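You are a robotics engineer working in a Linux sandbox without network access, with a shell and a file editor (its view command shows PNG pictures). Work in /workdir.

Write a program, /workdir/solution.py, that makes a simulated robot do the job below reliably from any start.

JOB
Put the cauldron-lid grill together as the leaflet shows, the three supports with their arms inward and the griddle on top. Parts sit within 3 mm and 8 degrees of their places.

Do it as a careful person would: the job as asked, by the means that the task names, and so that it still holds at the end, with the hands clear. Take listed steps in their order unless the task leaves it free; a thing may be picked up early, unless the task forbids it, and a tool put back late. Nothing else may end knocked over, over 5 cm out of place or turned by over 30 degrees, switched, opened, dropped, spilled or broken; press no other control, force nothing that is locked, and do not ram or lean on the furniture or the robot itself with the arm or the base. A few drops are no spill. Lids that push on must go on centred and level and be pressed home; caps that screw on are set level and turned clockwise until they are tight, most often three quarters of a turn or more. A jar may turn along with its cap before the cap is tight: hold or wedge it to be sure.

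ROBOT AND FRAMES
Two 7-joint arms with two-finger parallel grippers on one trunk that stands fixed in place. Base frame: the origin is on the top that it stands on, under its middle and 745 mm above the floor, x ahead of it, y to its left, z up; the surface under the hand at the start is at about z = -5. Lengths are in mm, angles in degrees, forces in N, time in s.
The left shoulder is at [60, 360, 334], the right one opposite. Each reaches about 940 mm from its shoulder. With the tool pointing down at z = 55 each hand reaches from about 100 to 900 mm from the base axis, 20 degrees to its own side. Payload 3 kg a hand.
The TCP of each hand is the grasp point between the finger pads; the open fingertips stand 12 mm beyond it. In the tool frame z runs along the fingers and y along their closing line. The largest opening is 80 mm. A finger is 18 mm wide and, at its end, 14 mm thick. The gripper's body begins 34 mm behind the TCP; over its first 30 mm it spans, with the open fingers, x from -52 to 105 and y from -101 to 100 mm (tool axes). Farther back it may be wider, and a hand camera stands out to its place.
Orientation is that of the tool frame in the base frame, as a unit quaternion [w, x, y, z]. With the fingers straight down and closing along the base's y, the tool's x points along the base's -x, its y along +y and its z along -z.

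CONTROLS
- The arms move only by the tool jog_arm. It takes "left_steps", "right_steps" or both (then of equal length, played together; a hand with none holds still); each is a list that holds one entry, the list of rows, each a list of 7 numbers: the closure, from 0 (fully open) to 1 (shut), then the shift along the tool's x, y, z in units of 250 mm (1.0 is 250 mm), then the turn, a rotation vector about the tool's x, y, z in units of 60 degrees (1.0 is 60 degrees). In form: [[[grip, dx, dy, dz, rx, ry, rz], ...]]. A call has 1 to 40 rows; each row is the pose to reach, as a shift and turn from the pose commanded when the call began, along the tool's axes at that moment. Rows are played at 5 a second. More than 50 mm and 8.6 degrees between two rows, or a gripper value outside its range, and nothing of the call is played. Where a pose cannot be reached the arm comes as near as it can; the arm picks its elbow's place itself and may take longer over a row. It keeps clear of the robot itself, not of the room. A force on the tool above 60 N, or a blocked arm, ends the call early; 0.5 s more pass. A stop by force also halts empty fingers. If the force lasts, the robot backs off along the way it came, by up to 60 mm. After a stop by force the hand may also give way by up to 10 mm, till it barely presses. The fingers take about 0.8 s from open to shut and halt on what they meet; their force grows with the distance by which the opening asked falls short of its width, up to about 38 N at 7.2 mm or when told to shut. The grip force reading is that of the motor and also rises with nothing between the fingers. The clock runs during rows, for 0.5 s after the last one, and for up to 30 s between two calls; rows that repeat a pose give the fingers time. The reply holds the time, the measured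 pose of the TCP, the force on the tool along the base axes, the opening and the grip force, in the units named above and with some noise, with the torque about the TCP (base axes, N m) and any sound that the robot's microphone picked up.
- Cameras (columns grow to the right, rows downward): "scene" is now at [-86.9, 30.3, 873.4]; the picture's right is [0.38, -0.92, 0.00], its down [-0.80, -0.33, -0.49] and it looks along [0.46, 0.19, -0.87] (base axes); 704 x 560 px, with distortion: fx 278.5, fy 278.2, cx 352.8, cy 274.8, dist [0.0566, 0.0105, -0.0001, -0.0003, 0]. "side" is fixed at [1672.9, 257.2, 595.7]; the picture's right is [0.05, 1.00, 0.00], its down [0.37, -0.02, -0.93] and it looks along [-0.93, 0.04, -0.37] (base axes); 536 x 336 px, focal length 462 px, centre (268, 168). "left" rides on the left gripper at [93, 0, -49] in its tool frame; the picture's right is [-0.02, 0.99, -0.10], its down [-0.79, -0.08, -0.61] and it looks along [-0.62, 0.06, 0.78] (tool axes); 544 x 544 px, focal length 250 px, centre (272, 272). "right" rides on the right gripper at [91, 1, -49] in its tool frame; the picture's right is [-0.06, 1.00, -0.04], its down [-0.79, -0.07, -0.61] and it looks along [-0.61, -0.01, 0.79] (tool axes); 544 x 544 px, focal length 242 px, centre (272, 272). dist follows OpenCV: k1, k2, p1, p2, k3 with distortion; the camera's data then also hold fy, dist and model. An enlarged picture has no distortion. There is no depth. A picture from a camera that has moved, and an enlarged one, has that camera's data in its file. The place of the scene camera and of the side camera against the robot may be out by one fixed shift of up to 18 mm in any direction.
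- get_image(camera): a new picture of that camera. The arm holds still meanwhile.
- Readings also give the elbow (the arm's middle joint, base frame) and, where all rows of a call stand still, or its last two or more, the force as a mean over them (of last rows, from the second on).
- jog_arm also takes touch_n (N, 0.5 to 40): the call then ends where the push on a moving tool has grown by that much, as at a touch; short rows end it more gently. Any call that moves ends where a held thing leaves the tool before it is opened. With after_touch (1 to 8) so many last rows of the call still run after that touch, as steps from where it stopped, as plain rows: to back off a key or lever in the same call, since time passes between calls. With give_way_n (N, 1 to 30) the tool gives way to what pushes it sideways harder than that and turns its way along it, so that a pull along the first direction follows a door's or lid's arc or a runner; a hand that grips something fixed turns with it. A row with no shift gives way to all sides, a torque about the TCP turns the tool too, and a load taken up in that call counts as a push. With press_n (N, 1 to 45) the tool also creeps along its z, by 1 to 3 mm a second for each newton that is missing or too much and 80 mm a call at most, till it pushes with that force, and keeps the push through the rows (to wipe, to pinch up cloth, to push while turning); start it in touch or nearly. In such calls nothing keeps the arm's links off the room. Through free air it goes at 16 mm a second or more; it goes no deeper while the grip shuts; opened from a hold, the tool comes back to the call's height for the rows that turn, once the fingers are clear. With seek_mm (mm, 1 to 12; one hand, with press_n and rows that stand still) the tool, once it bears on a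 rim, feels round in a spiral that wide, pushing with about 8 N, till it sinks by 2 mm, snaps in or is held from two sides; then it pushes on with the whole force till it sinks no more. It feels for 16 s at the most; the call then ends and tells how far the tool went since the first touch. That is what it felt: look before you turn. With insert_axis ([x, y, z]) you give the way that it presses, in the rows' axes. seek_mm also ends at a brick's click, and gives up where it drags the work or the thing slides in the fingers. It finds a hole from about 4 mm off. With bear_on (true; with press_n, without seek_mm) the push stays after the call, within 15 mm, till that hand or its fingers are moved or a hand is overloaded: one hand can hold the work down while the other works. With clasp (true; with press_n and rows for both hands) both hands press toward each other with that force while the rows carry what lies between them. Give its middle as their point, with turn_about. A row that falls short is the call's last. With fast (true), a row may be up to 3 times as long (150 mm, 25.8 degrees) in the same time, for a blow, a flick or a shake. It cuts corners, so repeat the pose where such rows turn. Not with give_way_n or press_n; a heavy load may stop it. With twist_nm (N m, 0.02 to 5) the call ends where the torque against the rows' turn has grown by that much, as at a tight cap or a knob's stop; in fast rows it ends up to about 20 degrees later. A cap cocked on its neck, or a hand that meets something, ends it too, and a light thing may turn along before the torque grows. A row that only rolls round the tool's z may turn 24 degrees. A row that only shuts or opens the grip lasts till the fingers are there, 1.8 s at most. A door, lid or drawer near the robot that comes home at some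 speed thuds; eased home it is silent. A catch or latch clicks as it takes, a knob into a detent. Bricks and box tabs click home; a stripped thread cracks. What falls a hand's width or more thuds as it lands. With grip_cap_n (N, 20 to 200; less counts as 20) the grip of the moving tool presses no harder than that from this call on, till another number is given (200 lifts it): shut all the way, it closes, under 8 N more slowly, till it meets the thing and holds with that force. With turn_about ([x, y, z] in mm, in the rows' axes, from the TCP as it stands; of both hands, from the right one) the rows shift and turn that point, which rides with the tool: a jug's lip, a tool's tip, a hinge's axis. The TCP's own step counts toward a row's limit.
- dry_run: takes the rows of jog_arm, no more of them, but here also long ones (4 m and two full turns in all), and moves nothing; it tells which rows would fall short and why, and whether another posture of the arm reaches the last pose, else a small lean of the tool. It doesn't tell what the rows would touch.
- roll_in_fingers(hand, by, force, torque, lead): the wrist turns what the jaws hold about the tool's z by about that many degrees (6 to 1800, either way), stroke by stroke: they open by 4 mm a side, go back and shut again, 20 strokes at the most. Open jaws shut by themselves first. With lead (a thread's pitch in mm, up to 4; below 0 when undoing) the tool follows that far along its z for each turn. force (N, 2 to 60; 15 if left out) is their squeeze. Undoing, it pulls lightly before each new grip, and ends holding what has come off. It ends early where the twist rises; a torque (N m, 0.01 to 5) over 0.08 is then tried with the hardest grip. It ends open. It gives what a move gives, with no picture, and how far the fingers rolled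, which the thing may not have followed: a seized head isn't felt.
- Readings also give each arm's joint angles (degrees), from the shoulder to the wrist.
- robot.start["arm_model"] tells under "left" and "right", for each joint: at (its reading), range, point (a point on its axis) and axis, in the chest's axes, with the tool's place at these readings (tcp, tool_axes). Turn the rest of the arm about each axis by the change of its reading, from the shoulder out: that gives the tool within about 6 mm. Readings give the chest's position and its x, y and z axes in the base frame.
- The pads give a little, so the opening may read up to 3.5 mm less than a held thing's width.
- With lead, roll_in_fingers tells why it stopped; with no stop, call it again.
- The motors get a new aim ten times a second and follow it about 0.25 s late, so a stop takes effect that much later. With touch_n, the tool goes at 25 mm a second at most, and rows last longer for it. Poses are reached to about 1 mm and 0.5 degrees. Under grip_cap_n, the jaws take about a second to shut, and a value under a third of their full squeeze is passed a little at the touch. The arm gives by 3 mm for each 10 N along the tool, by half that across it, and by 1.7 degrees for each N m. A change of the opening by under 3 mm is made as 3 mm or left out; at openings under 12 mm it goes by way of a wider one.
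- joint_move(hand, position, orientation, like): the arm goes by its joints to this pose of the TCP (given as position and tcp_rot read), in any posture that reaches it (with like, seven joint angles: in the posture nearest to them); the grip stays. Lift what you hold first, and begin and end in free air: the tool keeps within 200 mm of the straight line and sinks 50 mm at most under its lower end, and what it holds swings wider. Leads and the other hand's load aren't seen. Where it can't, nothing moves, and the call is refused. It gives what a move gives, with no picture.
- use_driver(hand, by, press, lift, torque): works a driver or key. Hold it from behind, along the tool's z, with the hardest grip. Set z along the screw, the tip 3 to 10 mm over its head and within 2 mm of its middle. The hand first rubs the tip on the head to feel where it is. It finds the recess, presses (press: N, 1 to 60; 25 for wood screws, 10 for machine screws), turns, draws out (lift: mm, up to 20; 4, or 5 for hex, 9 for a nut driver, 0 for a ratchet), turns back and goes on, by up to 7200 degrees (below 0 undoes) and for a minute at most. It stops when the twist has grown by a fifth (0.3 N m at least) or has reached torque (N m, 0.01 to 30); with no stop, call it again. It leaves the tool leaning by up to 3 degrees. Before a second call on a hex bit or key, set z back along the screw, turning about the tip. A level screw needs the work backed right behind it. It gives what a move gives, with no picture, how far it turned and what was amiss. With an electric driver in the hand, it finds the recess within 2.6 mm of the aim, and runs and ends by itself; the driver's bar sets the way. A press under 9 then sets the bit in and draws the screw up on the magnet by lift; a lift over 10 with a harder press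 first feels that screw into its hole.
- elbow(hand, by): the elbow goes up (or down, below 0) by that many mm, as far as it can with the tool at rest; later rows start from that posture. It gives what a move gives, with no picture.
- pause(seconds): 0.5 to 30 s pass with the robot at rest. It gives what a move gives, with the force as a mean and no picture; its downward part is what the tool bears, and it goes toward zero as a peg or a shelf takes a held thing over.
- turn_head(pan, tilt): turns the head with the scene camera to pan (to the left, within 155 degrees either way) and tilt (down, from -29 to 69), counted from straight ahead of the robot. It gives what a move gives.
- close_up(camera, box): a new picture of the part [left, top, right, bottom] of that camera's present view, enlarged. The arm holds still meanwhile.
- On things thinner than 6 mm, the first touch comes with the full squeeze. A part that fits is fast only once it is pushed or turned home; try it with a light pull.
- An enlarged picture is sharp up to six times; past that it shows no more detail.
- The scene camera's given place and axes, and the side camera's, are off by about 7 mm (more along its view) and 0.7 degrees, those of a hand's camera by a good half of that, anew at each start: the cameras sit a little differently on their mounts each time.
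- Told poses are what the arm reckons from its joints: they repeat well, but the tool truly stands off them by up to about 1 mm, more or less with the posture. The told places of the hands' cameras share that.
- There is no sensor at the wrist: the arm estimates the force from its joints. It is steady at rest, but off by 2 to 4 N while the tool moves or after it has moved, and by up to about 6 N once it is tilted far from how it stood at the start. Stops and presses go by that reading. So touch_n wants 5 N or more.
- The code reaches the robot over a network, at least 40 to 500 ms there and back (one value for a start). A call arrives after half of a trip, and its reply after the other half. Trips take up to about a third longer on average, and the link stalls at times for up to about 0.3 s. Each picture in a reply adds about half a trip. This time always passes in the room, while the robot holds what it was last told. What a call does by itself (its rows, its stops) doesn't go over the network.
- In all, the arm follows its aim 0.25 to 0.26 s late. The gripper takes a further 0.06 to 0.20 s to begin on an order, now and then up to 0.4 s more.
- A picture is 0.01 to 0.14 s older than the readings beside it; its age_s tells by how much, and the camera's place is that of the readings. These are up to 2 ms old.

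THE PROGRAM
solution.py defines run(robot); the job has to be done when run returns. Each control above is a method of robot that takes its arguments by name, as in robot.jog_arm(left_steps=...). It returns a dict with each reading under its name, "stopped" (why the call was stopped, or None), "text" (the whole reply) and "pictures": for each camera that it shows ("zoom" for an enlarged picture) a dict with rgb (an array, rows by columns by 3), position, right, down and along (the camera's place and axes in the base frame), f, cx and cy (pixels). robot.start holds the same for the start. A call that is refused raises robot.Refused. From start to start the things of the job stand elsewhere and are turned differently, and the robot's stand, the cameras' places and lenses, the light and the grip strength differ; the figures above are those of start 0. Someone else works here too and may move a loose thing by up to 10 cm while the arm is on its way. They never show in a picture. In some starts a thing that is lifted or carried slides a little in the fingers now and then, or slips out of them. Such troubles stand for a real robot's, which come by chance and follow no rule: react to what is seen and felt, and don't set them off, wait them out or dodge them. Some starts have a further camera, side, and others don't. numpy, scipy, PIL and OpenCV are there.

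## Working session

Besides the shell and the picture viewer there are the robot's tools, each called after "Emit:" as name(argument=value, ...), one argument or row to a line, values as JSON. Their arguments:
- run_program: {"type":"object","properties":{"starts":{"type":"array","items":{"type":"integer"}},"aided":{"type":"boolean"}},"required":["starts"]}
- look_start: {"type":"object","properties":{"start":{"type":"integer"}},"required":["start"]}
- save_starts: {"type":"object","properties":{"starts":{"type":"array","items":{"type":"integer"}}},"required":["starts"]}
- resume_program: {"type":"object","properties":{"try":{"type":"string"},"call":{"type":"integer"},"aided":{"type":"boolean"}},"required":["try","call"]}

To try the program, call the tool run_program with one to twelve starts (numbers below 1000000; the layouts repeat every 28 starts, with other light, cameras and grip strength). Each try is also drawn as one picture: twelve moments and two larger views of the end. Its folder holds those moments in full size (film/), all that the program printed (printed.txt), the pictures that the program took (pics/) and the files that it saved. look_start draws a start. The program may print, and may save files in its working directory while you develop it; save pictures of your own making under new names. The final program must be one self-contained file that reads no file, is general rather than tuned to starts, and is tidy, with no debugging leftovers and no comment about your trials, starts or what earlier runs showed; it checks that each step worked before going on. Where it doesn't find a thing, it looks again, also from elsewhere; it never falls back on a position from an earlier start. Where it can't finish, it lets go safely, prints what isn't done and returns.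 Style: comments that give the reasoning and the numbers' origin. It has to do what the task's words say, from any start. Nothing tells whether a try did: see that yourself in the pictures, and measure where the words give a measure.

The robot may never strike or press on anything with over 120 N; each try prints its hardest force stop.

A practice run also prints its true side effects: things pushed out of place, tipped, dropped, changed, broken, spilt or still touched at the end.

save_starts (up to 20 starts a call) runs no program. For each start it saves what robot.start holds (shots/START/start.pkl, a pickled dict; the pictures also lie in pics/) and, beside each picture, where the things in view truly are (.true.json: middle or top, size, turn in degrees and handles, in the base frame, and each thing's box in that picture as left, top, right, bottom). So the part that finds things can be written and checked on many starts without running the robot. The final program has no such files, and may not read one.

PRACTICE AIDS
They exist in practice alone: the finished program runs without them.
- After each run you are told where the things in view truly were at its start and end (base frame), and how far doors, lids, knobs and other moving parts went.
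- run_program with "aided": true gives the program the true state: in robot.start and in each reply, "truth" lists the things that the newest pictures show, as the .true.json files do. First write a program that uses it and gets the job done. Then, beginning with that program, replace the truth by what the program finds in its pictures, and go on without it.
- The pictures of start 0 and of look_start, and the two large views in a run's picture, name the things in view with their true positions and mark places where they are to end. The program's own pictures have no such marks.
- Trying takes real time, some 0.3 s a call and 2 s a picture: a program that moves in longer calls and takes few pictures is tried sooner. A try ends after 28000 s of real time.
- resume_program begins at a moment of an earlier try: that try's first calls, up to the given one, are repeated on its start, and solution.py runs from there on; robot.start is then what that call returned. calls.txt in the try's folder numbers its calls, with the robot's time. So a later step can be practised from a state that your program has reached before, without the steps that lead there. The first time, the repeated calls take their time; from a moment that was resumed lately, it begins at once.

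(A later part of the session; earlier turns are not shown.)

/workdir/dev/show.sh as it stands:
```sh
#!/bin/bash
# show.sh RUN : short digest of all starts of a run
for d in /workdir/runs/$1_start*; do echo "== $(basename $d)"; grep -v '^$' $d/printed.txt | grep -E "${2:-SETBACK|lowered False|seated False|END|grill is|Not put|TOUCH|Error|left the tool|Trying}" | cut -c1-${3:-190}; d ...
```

Emit:
run_program(
  starts=[7,8,12,13,14,15,16,18],
  aided=true,
)

```text
start 7: the program ran to its end; ended at 858 s after 534 calls; force stops 0; side effects: none; picture: runs/021_start7/film.png
truly, at the start (base frame, mm): grill body middle [394.0, -248.0, 35.0], turned -36.0 degrees; drip pan middle [177.0, -186.0, 13.0], turned -54.0 degrees; burner head middle [475.0, -385.0, 27.0], turned -8.0 degrees; flame ring middle [649.0, -500.0, 9.0], turned -162.0 degrees; burner cap middle [565.0, -460.0, 9.0], turned 74.0 degrees; lid support middle [182.0, -9.0, 49.0], turned 61.0 degrees; lid support middle [229.0, -35.0, 49.0], turned 61.0 degrees; lid support middle [276.0, -61.0, 49.0], turned 61.0 degrees; cauldron lid griddle middle [714.0, -312.0, 28.0], turned -54.0 degrees; grill leaflet middle [744.0, -97.0, 118.0], turned -32.0 degrees; burner parts board middle [635.0, -365.0, -3.0], turned -32.0 degrees
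truly, at the end (base frame, mm): grill body middle [394.0, -248.0, 35.0], turned -36.0 degrees; drip pan middle [397.0, -245.0, 52.0], turned -30.0 degrees; burner head middle [397.0, -244.0, 81.0], turned 15.0 degrees; flame ring middle [397.0, -244.0, 92.0], turned -134.0 degrees; burner cap middle [396.0, -245.0, 105.0], turned 143.0 degrees; lid support middle [426.0, -310.0, 88.0], turned -66.0 degrees; lid support middle [439.0, -188.0, 88.0], turned 54.0 degrees; lid support middle [326.0, -237.0, 89.0], turned 173.0 degrees; cauldron lid griddle middle [397.0, -245.0, 152.0], turned 30.0 degrees

start 8: the program ran to its end; ended at 832 s after 526 calls; force stops 0; side effects: none; picture: runs/021_start8/film.png
truly, at the start (base frame, mm): grill body middle [411.0, 109.0, 37.0], turned 119.0 degrees; drip pan middle [166.0, 3.0, 16.0], turned -144.0 degrees; burner head middle [559.0, 244.0, 30.0], turned 119.0 degrees; flame ring middle [466.0, 365.0, 12.0], turned -117.0 degrees; burner cap middle [656.0, 272.0, 12.0], turned -16.0 degrees; lid support middle [67.0, 135.0, 52.0], turned 121.0 degrees; lid support middle [113.0, 163.0, 52.0], turned 121.0 degrees; lid support middle [158.0, 190.0, 52.0], turned 121.0 degrees; cauldron lid griddle middle [618.0, 469.0, 31.0], turned -29.0 degrees; grill leaflet middle [373.0, 596.0, 124.0], turned 32.0 degrees; burner parts board middle [584.0, 353.0, 1.0], turned 32.0 degrees
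truly, at the end (base frame, mm): grill body middle [411.0, 109.0, 37.0], turned 119.0 degrees; drip pan middle [408.0, 107.0, 54.0], turned -160.0 degrees; burner head middle [408.0, 107.0, 83.0], turned 87.0 degrees; flame ring middle [408.0, 107.0, 94.0], turned -148.0 degrees; burner cap middle [408.0, 107.0, 107.0], turned -47.0 degrees; lid support middle [346.0, 73.0, 90.0], turned -151.0 degrees; lid support middle [468.0, 70.0, 90.0], turned -31.0 degrees; lid support middle [409.0, 177.0, 90.0], turned 89.0 degrees; cauldron lid griddle middle [409.0, 107.0, 153.0], turned -75.0 degrees

start 12: the program ran to its end; ended at 923 s after 516 calls; force stops 0; side effects: none; picture: runs/021_start12/film.png
truly, at the start (base frame, mm): grill body middle [357.0, -242.0, 42.0], turned -43.0 degrees; drip pan middle [175.0, -106.0, 18.0], turned -105.0 degrees; burner head middle [414.0, -428.0, 33.0], turned 60.0 degrees; flame ring middle [570.0, -536.0, 13.0], turned -78.0 degrees; burner cap middle [486.0, -496.0, 13.0], turned 25.0 degrees; lid support middle [219.0, 49.0, 58.0], turned 47.0 degrees; lid support middle [262.0, 9.0, 58.0], turned 47.0 degrees; lid support middle [306.0, -31.0, 58.0], turned 47.0 degrees; cauldron lid griddle middle [592.0, -334.0, 34.0], turned -8.0 degrees; burner parts board middle [553.0, -409.0, 1.0], turned -35.0 degrees; grill leaflet middle [744.0, -169.0, 127.0], turned -44.0 degrees; grill parts board middle [198.0, -61.0, 10.0], turned -43.0 degrees
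truly, at the end (base frame, mm): grill body middle [357.0, -242.0, 42.0], turned -43.0 degrees; drip pan middle [359.0, -239.0, 61.0], turned -88.0 degrees; burner head middle [359.0, -239.0, 93.0], turned 107.0 degrees; flame ring middle [359.0, -239.0, 106.0], turned -46.0 degrees; burner cap middle [359.0, -239.0, 120.0], turned 143.0 degrees; lid support middle [382.0, -314.0, 102.0], turned -73.0 degrees; lid support middle [413.0, -182.0, 102.0], turned 47.0 degrees; lid support middle [282.0, -221.0, 102.0], turned 167.0 degrees; cauldron lid griddle middle [358.0, -239.0, 172.0], turned 99.0 degrees

start 13: the program ran to its end; ended at 750 s after 476 calls; force stops 0; side effects: none; picture: runs/021_start13/film.png
truly, at the start (base frame, mm): grill body middle [432.0, 168.0, 32.0], turned 36.0 degrees; drip pan middle [315.0, -8.0, 11.0], turned -66.0 degrees; burner head middle [621.0, 189.0, 25.0], turned 13.0 degrees; flame ring middle [696.0, 264.0, 8.0], turned 134.0 degrees; burner cap middle [768.0, 290.0, 8.0], turned 155.0 degrees; lid support middle [126.0, 74.0, 46.0], turned 133.0 degrees; lid support middle [164.0, 109.0, 46.0], turned 133.0 degrees; lid support middle [202.0, 144.0, 46.0], turned 133.0 degrees; cauldron lid griddle middle [635.0, 429.0, 26.0], turned 81.0 degrees; grill leaflet middle [451.0, 570.0, 118.0], turned 32.0 degrees; burner parts board middle [631.0, 337.0, -3.0], turned 34.0 degrees
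truly, at the end (base frame, mm): grill body middle [432.0, 168.0, 32.0], turned 36.0 degrees; drip pan middle [430.0, 172.0, 48.0], turned -59.0 degrees; burner head middle [430.0, 171.0, 76.0], turned 18.0 degrees; flame ring middle [430.0, 171.0, 87.0], turned 110.0 degrees; burner cap middle [431.0, 170.0, 100.0], turned 132.0 degrees; lid support middle [498.0, 178.0, 84.0], turned 6.0 degrees; lid support middle [389.0, 226.0, 84.0], turned 126.0 degrees; lid support middle [402.0, 109.0, 84.0], turned -114.0 degrees; cauldron lid griddle middle [430.0, 170.0, 145.0], turned 42.0 degrees

start 14: the program ran to its end; ended at 571 s after 309 calls; force stops 0; side effects: none; picture: runs/021_start14/film.png
truly, at the start (base frame, mm): grill body middle [376.0, -204.0, 35.0], turned -38.0 degrees; drip pan middle [134.0, -110.0, 12.0], turned -114.0 degrees; burner head middle [415.0, -375.0, 22.0], turned -131.0 degrees; flame ring middle [579.0, -426.0, 7.0], turned 178.0 degrees; burner cap middle [607.0, -509.0, 7.0], turned -13.0 degrees; lid support middle [212.0, 59.0, 50.0], turned 52.0 degrees; lid support middle [256.0, 24.0, 50.0], turned 52.0 degrees; lid support middle [300.0, -10.0, 50.0], turned 52.0 degrees; cauldron lid griddle middle [680.0, -308.0, 27.0], turned -45.0 degrees; grill leaflet middle [741.0, -71.0, 115.0], turned -39.0 degrees; burner parts board middle [599.0, -345.0, -5.0], turned -36.0 degrees
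truly, at the end (base frame, mm): grill body middle [376.0, -204.0, 35.0], turned -38.0 degrees; drip pan middle [378.0, -201.0, 52.0], turned -75.0 degrees; burner head middle [415.0, -375.0, 22.0], turned -131.0 degrees; flame ring middle [579.0, -426.0, 7.0], turned 178.0 degrees; burner cap middle [607.0, -509.0, 7.0], turned -13.0 degrees; lid support middle [212.0, 59.0, 50.0], turned 52.0 degrees; lid support middle [256.0, 24.0, 50.0], turned 52.0 degrees; lid support middle [299.0, -11.0, 50.0], turned 52.0 degrees; cauldron lid griddle middle [680.0, -308.0, 27.0], turned -45.0 degrees

start 15: the program ran to its end; ended at 992 s after 603 calls; force stops 0; side effects: none; picture: runs/021_start15/film.png
truly, at the start (base frame, mm): grill body middle [416.0, 146.0, 40.0], turned 36.0 degrees; drip pan middle [328.0, -83.0, 17.0], turned 142.0 degrees; burner head middle [565.0, 207.0, 30.0], turned 52.0 degrees; flame ring middle [716.0, 372.0, 11.0], turned 2.0 degrees; burner cap middle [749.0, 304.0, 12.0], turned -2.0 degrees; lid support middle [121.0, 44.0, 55.0], turned 127.0 degrees; lid support middle [166.0, 78.0, 55.0], turned 127.0 degrees; lid support middle [211.0, 112.0, 55.0], turned 127.0 degrees; cauldron lid griddle middle [551.0, 385.0, 31.0], turned -115.0 degrees; grill leaflet middle [391.0, 525.0, 124.0], turned 36.0 degrees; burner parts board middle [609.0, 324.0, 0.0], turned 33.0 degrees
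truly, at the end (base frame, mm): grill body middle [416.0, 146.0, 40.0], turned 36.0 degrees; drip pan middle [413.0, 150.0, 58.0], turned 163.0 degrees; burner head middle [414.0, 149.0, 88.0], turned 48.0 degrees; flame ring middle [415.0, 149.0, 100.0], turned -37.0 degrees; burner cap middle [414.0, 149.0, 114.0], turned -25.0 degrees; lid support middle [384.0, 83.0, 96.0], turned -114.0 degrees; lid support middle [192.0, 37.0, 15.0], turned 123.0 degrees; lid support middle [370.0, 208.0, 96.0], turned 126.0 degrees; cauldron lid griddle middle [551.0, 385.0, 31.0], turned -115.0 degrees

start 16: the program ran to its end; ended at 800 s after 520 calls; force stops 0; side effects: none; picture: runs/021_start16/film.png
truly, at the start (base frame, mm): grill body middle [418.0, 181.0, 39.0], turned 41.0 degrees; drip pan middle [180.0, -69.0, 15.0], turned 81.0 degrees; burner head middle [666.0, 469.0, 29.0], turned 25.0 degrees; flame ring middle [664.0, 298.0, 9.0], turned -8.0 degrees; burner cap middle [742.0, 366.0, 9.0], turned 65.0 degrees; lid support middle [91.0, 88.0, 55.0], turned 131.0 degrees; lid support middle [136.0, 127.0, 55.0], turned 131.0 degrees; lid support middle [181.0, 166.0, 55.0], turned 131.0 degrees; cauldron lid griddle middle [550.0, 415.0, 30.0], turned -101.0 degrees; grill leaflet middle [386.0, 537.0, 123.0], turned 42.0 degrees; burner parts board middle [589.0, 370.0, -3.0], turned 41.0 degrees
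truly, at the end (base frame, mm): grill body middle [418.0, 181.0, 39.0], turned 41.0 degrees; drip pan middle [415.0, 184.0, 58.0], turned 137.0 degrees; burner head middle [414.0, 184.0, 90.0], turned -8.0 degrees; flame ring middle [414.0, 184.0, 103.0], turned -27.0 degrees; burner cap middle [414.0, 184.0, 117.0], turned 32.0 degrees; lid support middle [389.0, 109.0, 99.0], turned -109.0 degrees; lid support middle [362.0, 244.0, 99.0], turned 131.0 degrees; lid support middle [491.0, 200.0, 98.0], turned 11.0 degrees; cauldron lid griddle middle [413.0, 184.0, 169.0], turned -135.0 degrees

start 18: the program ran to its end; ended at 775 s after 503 calls; force stops 0; side effects: none; picture: runs/021_start18/film.png
truly, at the start (base frame, mm): grill body middle [449.0, 33.0, 34.0], turned 10.0 degrees; drip pan middle [202.0, -116.0, 13.0], turned -45.0 degrees; burner head middle [606.0, 157.0, 27.0], turned -97.0 degrees; flame ring middle [679.0, 109.0, 10.0], turned -171.0 degrees; burner cap middle [773.0, 25.0, 10.0], turned 175.0 degrees; lid support middle [121.0, 63.0, 49.0], turned 105.0 degrees; lid support middle [173.0, 76.0, 49.0], turned 105.0 degrees; lid support middle [224.0, 90.0, 49.0], turned 105.0 degrees; cauldron lid griddle middle [785.0, 178.0, 28.0], turned 0.0 degrees; grill leaflet middle [617.0, 377.0, 117.0], turned 9.0 degrees; burner parts board middle [693.0, 120.0, -2.0], turned 12.0 degrees
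truly, at the end (base frame, mm): grill body middle [449.0, 33.0, 34.0], turned 10.0 degrees; drip pan middle [448.0, 37.0, 51.0], turned -4.0 degrees; burner head middle [448.0, 37.0, 80.0], turned -117.0 degrees; flame ring middle [447.0, 37.0, 91.0], turned 169.0 degrees; burner cap middle [448.0, 37.0, 104.0], turned 155.0 degrees; lid support middle [515.0, 12.0, 88.0], turned -20.0 degrees; lid support middle [394.0, -8.0, 88.0], turned -140.0 degrees; lid support middle [436.0, 106.0, 87.0], turned 100.0 degrees; cauldron lid griddle middle [449.0, 36.0, 150.0], turned -19.0 degrees
```

```bash
cd /workdir; dev/show.sh 021 'SETBACK|lowered False|seated False|END|grill is|Not put|Error|held (lid|flame|burner|drip).* first 0.[0-5]' 170; dev/show.sh 021 'seated True' | grep -E '==|tilt [2-9]' | tr '\n' ' ' | sed 's/\[ *[0-9]*\]  seated True//g; s/==/\n/g'
```

```text
== 021_start12
[ 498] SETBACK the burner cap has moved
The grill is together.
[ 996] END cpu 120
== 021_start13
The grill is together.
[ 833] END cpu 100
== 021_start14
[ 300] SETBACK the left hand did not arrive (stopped in row 8 (left hand): the held thing left the tool; the commanded pose is now the measured one)
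[ 300] SETBACK the drip pan is not in the fingers
[ 435] SETBACK the burner head is not where it seemed to be
[ 513] SETBACK the burner head is not where it seemed to be
[ 584] SETBACK the burner head is not where it seemed to be
[ 646] SETBACK the burner head is not where it seemed to be
[ 677] SETBACK the burner head is not in sight
[ 706] SETBACK the burner head is not in sight
Not put on: burner head, flame ring, burner cap, lid support, lid support, lid support, griddle.
[ 706] END cpu 184
== 021_start15
[ 360]   held burner head 15 first 0.58 best 0.58 [ 0.12 -0.07  0.67] [-1.19 -0.22  0.02]
[ 545]   held lid support 45 first 0.51 best 0.62 [-0.36 -0.07  0.77] [ 0.05 -0.47  0.14]
[ 606] SETBACK the right hand did not arrive (stopped in row 4 (right hand): the held thing left the tool; the commanded pose is now the measured one)
[ 606] SETBACK the lid support is not in the fingers
[ 632] SETBACK the lid support is not where it seemed to be
[ 785] SETBACK the lid support is not where it seemed to be
[ 851] SETBACK the lid support is not where it seemed to be
[ 912] SETBACK the lid support is not where it seemed to be
[ 968] SETBACK the lid support is not where it seemed to be
[1038] SETBACK the lid support is not where it seemed to be
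[1089] SETBACK the lid support is not where it seemed to be
Not put on: lid support, griddle.
[1095] END cpu 203
== 021_start16
[ 508]   held burner cap 38 first 0.59 best 0.60 [ 0.33  0.02 -0.45] [-0.53 -0.44 -0.  ]
[ 641] SETBACK the right hand did not arrive (it fell short)
[ 731] SETBACK the right hand did not arrive (it fell short)
The grill is together.
[ 928] END cpu 125
== 021_start18
[ 774] SETBACK the left hand did not arrive (stopped in row 4 (left hand): the held thing left the tool; the commanded pose is now the measured one)
[ 774] SETBACK the griddle is not in the fingers
The grill is together.
[ 869] END cpu 113
== 021_start7
[ 297] SETBACK the left hand did not arrive (it fell short)
[ 521] SETBACK the burner cap has moved
The grill is together.
[ 962] END cpu 124
== 021_start8
[ 366] SETBACK the burner head has moved
[ 612]   held lid support 51 first 0.59 best 0.62 [-0.56 -0.63 -0.29] [-0.44  0.39 -0.2 ]
The grill is together.
[ 931] END cpu 119

 021_start12  [ 0.9 -0.3  0.9] tilt 4.1 yaw -0  [0.9 0.2 0.3] tilt 4.0 yaw 0  [ 0.7 -0.2  0.8] tilt 4.1 yaw 0 
 021_start13  [-0.1  0.1  1.1] tilt 2.3 yaw -0  [ 0.4 -0.3  0. ] tilt 4.1 yaw -1 
 021_start14 
 021_start15  [0.9 0.4 0.5] tilt 4.3 yaw -0  [ 0.6 -0.9  0.5] tilt 3.9 yaw -0 
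 021_start16  [0.6 0.  0.5] tilt 2.4 yaw -0  [ 0.9  0.  -0.2] tilt 4.1 yaw -0  [1.1 0.6 1.5] tilt 4.2 yaw 1 
 021_start18  [0.7 0.  0.9] tilt 4.1 yaw -0  [ 0.5 -0.4  0.8] tilt 4.0 yaw -0 
 021_start7  [0.9 0.1 0.7] tilt 4.0 yaw 0  [0.5 0.1 0.3] tilt 4.1 yaw 0 
 021_start8  [ 0.6 -0.   1.3] tilt 4.2 yaw -0  [1.  0.8 0. ] tilt 4.0 yaw 0 
```

```bash
cd /workdir
grep -v '^$' runs/021_start14/printed.txt | grep -E 'find|survey|polish|left the tool' | cut -c1-220 | head -32; for s in 16 7; do echo == $s; grep -v '^$' runs/021_start$s/printed.txt | grep -B5 -A3 'SETBACK.*fell short' | cut -c1-170; done; echo == 15;  grep -v '^$' runs/021_start15/printed.txt | grep -B5 -A16 -m1 'SETBACK' | cut -c1-200
```

```text
[ 207]   find drip pan [] [1.08] 1.08 [ 133.1 -111.7   -0.9] tilt 1; 0.41 [ 688.7 -309.2    0.3] tilt 6; off 
[ 219]   find burner head [] [0.78] 0.78 [ 593.5 -495.9    1.1] tilt 1; 0.48 [ 47.8 283.5  -0.1] tilt 2; off 
[ 224]   find flame ring [] [1.07] 1.07 [ 587.8 -430.3   -9.9] tilt 1; 0.59 [831.9  23.7  -3.4] tilt 13; off 
[ 228]   find burner cap [] [1.15] 1.15 [ 616.9 -513.4   -9.1] tilt 1; 0.60 [ 825.3 -201.2   -0.3] tilt 24; off 
[ 238]   find lid support [] [1.09] 1.09 [307.7   2.7  -0.5] tilt 3; 1.08 [263.6  37.1  -0.5] tilt 3; 1.03 [219.6  71.7  -0.6] tilt 3; 0.66 [330.8 371.3  -0.5] tilt 2; off 
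[ 240]   find griddle [] [1.04] 1.04 [ 686.2 -307.9   -5.1] tilt 0; 0.27 [ 698.9 -292.9   -5.4] tilt 6; off 
[ 240] survey 1 [(' cap', 1.15), ('port', 1.09), (' pan', 1.08), ('port', 1.08), ('ring', 1.07), ('ddle', 1.04), ('port', 1.03), ('head', 0.48)] leaflet True
[ 272]   find drip pan [2, 3] [1.04, 0.7] 0.87 [ 134.  -109.8    0.3] tilt 0; 0.11 [142.5 -88.4  -1.5] tilt 7; off [ 0.  0. -0.]
[ 300]     l n11 ->[ 378.3 -200.1  141.8] err [-49.2  18.4   0.2] rot 4.4 gap 0.0 F [1. 1. 3.]  stopped in row 8 (left hand): the held thing left the tool 
[ 300] SETBACK the left hand did not arrive (stopped in row 8 (left hand): the held thing left the tool; the commanded pose is now the measured one)
[ 321]   find drip pan [7, 8] [0.07, 0.05] 0.06 [ 331.8 -182.    -0.2] tilt 2; 0.05 [ 301.8 -175.7   -1. ] tilt 9; off [133. -48.  -1.]
[ 334]   find drip pan [9, 10] [0.6, 0.52] 0.56 [ 199.2 -133.9    0.2] tilt 1; 0.21 [ 380.  -202.3   42.2] tilt 4; off [ 0. -0. -1.]
[ 337]   polished 0.56 -> 0.82 [ 199.4 -133.3    0.5] tilt 0 off [ 0.  1. -0.]
[ 349]   find drip pan [11, 12] [0.95, 0.79] 0.87 [ 199.3 -133.6    0.5] tilt 0; off [ 0.  0. -0.]
[ 401]   find drip pan [18, 19] [0.74, 1.07] 0.91 [ 378.1 -200.9   41.1] tilt 0; 0.00 [ 368.1 -196.1    0.1] tilt 0; off [0. 0. 0.]
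[ 426]   find burner head [20, 21] [0.29, 0.18] 0.23 [ 44.4 286.9   1.4] tilt 2; 0.20 [ 21.3 289.    0.3] tilt 22; off [-371.  661.    4.]
[ 435]   find burner head [22, 23] [0.32, 0.3] 0.31 [135.6 282.9 -10.4] tilt 5; 0.17 [ 45.9 284.3  -3. ] tilt 4; off [-278.  656.   -7.]
[ 450]   find burner head [] [0.77] 0.77 [ 593.5 -496.     1. ] tilt 1; 0.63 [ 727.8 -126.    -3.7] tilt 12; off 
[ 451]   find flame ring [] [1.08] 1.08 [ 587.9 -430.3   -9.9] tilt 1; 0.39 [727.2 223.    0.4] tilt 1; off 
[ 453]   find burner cap [] [1.15] 1.15 [ 617.  -513.5   -9.2] tilt 1; 0.52 [124.9 287.4  -3.9] tilt 14; off 
[ 459]   find lid support [] [1.09] 1.09 [307.7   2.7  -0.4] tilt 3; 1.08 [263.7  37.2  -0.6] tilt 3; 1.03 [219.5  71.6  -0.5] tilt 3; 0.65 [330.8 371.3   0.5] tilt 5; off 
[ 462]   find griddle [] [1.03] 1.03 [ 686.2 -307.9   -5.1] tilt 0; 0.21 [ 360.9 -202.     0. ] tilt 2; off 
[ 462] survey 24 [(' cap', 1.15), ('port', 1.09), ('port', 1.08), ('ring', 1.08), ('port', 1.03), ('ddle', 1.03), ('head', 0.63)] leaflet True
[ 489]   find burner head [25, 26] [0.18, 0.42] 0.30 [ 695.1 -103.5    1.1] tilt 18; 0.27 [ 736.8 -152.3    0.1] tilt 1; off [285. 265.   3.]
[ 499]   find burner head [27, 28] [0.84, 0.45] 0.64 [ 807.  -191.7   -0.5] tilt 19; 0.49 [ 729.4 -127.5   -3. ] tilt 12; off [386. 178.   1.]
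[ 500]   polished 0.64 -> 0.76 [ 804.  -189.2    3.6] tilt 23 off [384. 177.   5.]
[ 512]   find burner head [29, 30] [0.44, 0.62] 0.53 [ 805.1 -187.9    5. ] tilt 25; off [385. 178.   6.]
[ 513]   polished 0.53 -> 0.59 [ 803.  -186.2    4.2] tilt 23 off [385. 180.   5.]
[ 531]   find burner head [] [0.77] 0.77 [ 593.5 -495.8    1.1] tilt 1; 0.64 [ 727.7 -126.    -3.7] tilt 12; off 
[ 532]   find flame ring [] [1.08] 1.08 [ 587.9 -430.3   -9.9] tilt 1; 0.40 [728.2 223.3  -0.2] tilt 1; off 
[ 534]   find burner cap [] [1.15] 1.15 [ 616.9 -513.5   -9.1] tilt 1; 0.51 [124.4 281.4  -1.1] tilt 17; off 
[ 541]   find lid support [] [1.09] 1.09 [263.8  37.2  -0.5] tilt 3; 1.08 [308.1   2.6  -0.8] tilt 3; 1.03 [219.6  71.6  -0.5] tilt 3; 0.68 [331.2 371.6   0.6] tilt 7; off 
== 16
[ 636]     r n4 ->[101.3 130.1 350. ] err [-0.4 -0.8  0.9] rot 0.2 gap 79.9 F [ 0. -0.  0.]   
[ 638]     r n3 ->[ 93.4  86.1 245.1] err [ 0.1 -1.3 -0.8] rot 0.5 gap 79.9 F [-0. -1. -1.]   
[ 638]     travel right [  83.  -11.    2.  146.    4.   44. -139.]
[ 640]     r n4 ->[ 95.6  83.7 155. ] err [-0.4  1.3 12.1] rot 0.3 gap 65.0 F [ 1. -1. -0.] T  
[ 641]     r n1 ->[ 95.6  83.7 155. ] err [-0.4  1.3 12.2] rot 0.3 gap 65.0 F [ 1. -1. -0.] T  
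[ 641] SETBACK the right hand did not arrive (it fell short)
Trying again: the right hand did not arrive (it fell short).
[ 642]     r n5 ->[ 95.2  85.  350. ] err [ 0.  -0.3  0.8] rot 0.1 gap 65.0 F [-1. -0. -1.]   
[ 642] STEP lid support
--
[ 726]  seated True [ 0.9  0.  -0.2] tilt 4.1 yaw -0
[ 728]     r n4 ->[420.5 162.7 350. ] err [ 0.3 -0.2 -0.5] rot 0.3 gap 79.9 F [-1. -1. -1.]   
[ 728] STEP lid support
[ 731]     r n5 ->[236.  212.3 180.2] err [  0.4   0.6 154.3] rot 0.3 gap 79.9 F [-1. -0. -0.]   
[ 731]     r n4 ->[236.  212.3 180.2] err [  0.4   0.5 154.3] rot 0.3 gap 79.9 F [-1. -0.  0.] T  
[ 731] SETBACK the right hand did not arrive (it fell short)
Trying again: the right hand did not arrive (it fell short).
[ 732]     r n1 ->[236.4 212.8 350. ] err [-0.5 -0.4 -0.4] rot 0.0 gap 79.9 F [ 0. -1. -0.]   
[ 732] STEP lid support
== 7
[ 293]     travel left [ 62.  35.  -1.  92.   1.  52. -96.]
[ 294]   fit sight_body [4] found 0.77 [-0.48  0.07  0.7 ] [ 0.01  0.02 -0.11] 
[ 294]     l n5 ->[ 397.5 -245.6  350. ] err [-0.2  0.1 -0.1] rot 0.2 gap 80.0 F [-1. -1. -0.]   
[ 296]     l n5 ->[ 176.6 -186.1  170.2] err [ -0.1  -0.4 164.9] rot 0.1 gap 80.0 F [-1. -1. -0.]   
[ 297]     l n5 ->[ 176.6 -186.1  170.2] err [  0.   -0.2 164.8] rot 0.1 gap 80.0 F [-1. -2.  0.] T  
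[ 297] SETBACK the left hand did not arrive (it fell short)
Trying again: the left hand did not arrive (it fell short).
[ 297]     l n1 ->[ 176.6 -186.3  350. ] err [-0.1  0.4 -0.3] rot 0.0 gap 80.0 F [-1. -2.  0.]   
[ 297] STEP drip pan
== 15
[ 599]     r n1 ->[169.3  74.4 137.4] err [0.2 0.8 0.2] rot 0.2 gap 63.0 F [ 1. -0.  1.] T  
[ 601]     r n10 ->[167.9  76.4  92.5] err [-0.1 -0.6  0.5] rot 0.3 gap 63.0 F [2. 0. 1.] T  
[ 603]     r n1 ->[167.8  75.8  93. ] err [0.1 0.1 0.1] rot 0.2 gap 44.6 F [2. 0. 1.]   
[ 604]     r n5 ->[168.7  74.9 118.1] err [-0.1  0.   0.2] rot 0.1 gap 44.6 F [ 1.  0. -2.]   
[ 606]     r n6 ->[168.6  74.9 259.7] err [ -0.5  -0.3 -62.2] rot 0.6 gap 0.0 F [ 1.  1. -1.]  stopped in row 4 (right hand): the held thing left the tool 
[ 606] SETBACK the right hand did not arrive (stopped in row 4 (right hand): the held thing left the tool; the commanded pose is now the measured one)
[ 606] SETBACK the lid support is not in the fingers
Trying again: the lid support is not in the fingers.
[ 606]     r n1 ->[168.1  74.6 197.5] err [0.  0.2 0.2] rot 0.2 gap 18.0 F [ 1.  1. -0.]   
[ 607]     r n4 ->[168.1  74.8 350. ] err [ 0.  -1.1 -0.5] rot 0.2 gap 18.0 F [ 1.  1. -0.]   
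[ 607] STEP lid support
[ 609]     r n1 ->[168.1  73.7 349.5] err [0.  0.8 0.3] rot 0.2 gap 79.7 F [ 0.  0. -0.]   
[ 611]     r n4 ->[146.5  47.2 204.9] err [-0.4 -0.3 -0.3] rot 0.5 gap 79.7 F [ 1. -0.  0.]   
[ 611]     travel right [ 73. -10.   5. 152.   2.  39.  16.]
[ 613]     r n4 ->[146.2  46.8 350. ] err [-0.7 -0.5  0. ] rot 0.1 gap 79.7 F [ 1.  1. -1.]   
[ 616]     r n5 ->[230.3  51.5 184.5] err [ 0.2  0.4 -0.3] rot 0.1 gap 79.7 F [2. 1. 2.]   
[ 616]     travel right [  64.   -3.    1.  147.   20.   36. -101.]
[ 618]   find lid support [54, 55] [0.26, 0.42] 0.34 [132.8  67.    4.3] tilt 4; 0.15 [160.4  66.6   4.2] tilt 3; 0.15 [150.3 101.4   7.1] tilt 6; 0.07 [165.  115.4   7.2] tilt 4; off [-6. 27. -2.]
[ 619]     r n5 ->[230.5  52.5 350. ] err [ 0.5 -1.4  0.3] rot 0.2 gap 79.7 F [2. 1. 0.]   
[ 621]     r n5 ->[230.3  51.5 184.5] err [ 0.1  0.9 -0.1] rot 0.1 gap 79.7 F [2. 0. 0.]   
[ 621]     travel right [  62.   -3.    3.  147.   21.   37. -101.]
[ 623]     r n5 ->[230.4  52.8 350. ] err [-0.4 -1.9  0.9] rot 0.2 gap 79.7 F [ 2.  1. -1.]   
```

```bash
cd /workdir && ls src dev runs | head -100 && wc -l src/*.py
```

```text
dev:
base.py
build.sh
cal0.pkl
ed.py
g5.py
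geo0.py
geo1.py
geo2.py
geo3.py
geo4.py
gm.py
hooks.py
lib.py
m.png
mont.py
run_collect.py
run_x.py
show.sh
summ.py
summ.txt
t1.py
t10.py
t11.py
t2.py
t3.py
t4.py
t5.py
t6.py
t7.py
t8.py
t9.py
x_lean.py

runs:
003_start0
004_start0
005_start0
006_start0
007_start0
008_start0
008_start4
009_start0
010_start0
010_start22
011_start1
011_start10
011_start11
011_start12
011_start2
011_start3
011_start4
011_start5
011_start6
011_start7
011_start8
011_start9
012_start14
012_start17
012_start19
012_start20
012_start22
012_start25
013_start0
014_start0
015_start1
015_start12
015_start22
016_start0
016_start2
017_start0
017_start1
017_start10
017_start11
017_start2
017_start3
017_start4
017_start5
017_start6
017_start7
017_start8
017_start9
018_start11
019_start0
019_start2
019_start5
019_start6
020_start1
020_start10
020_start11
020_start17
020_start22
020_start3
020_start4
020_start9
021_start12
021_start13
021_start14
021_start15
021_start16
   70 src/10_geom.py
  136 src/20_solid.py
  139 src/30_shapes.py
  195 src/40_vision.py
  168 src/45_find.py
  257 src/50_arm.py
   31 src/55_calib.py
  120 src/60_plan.py
   67 src/65_load.py
  307 src/70_job.py
 1490 total
```

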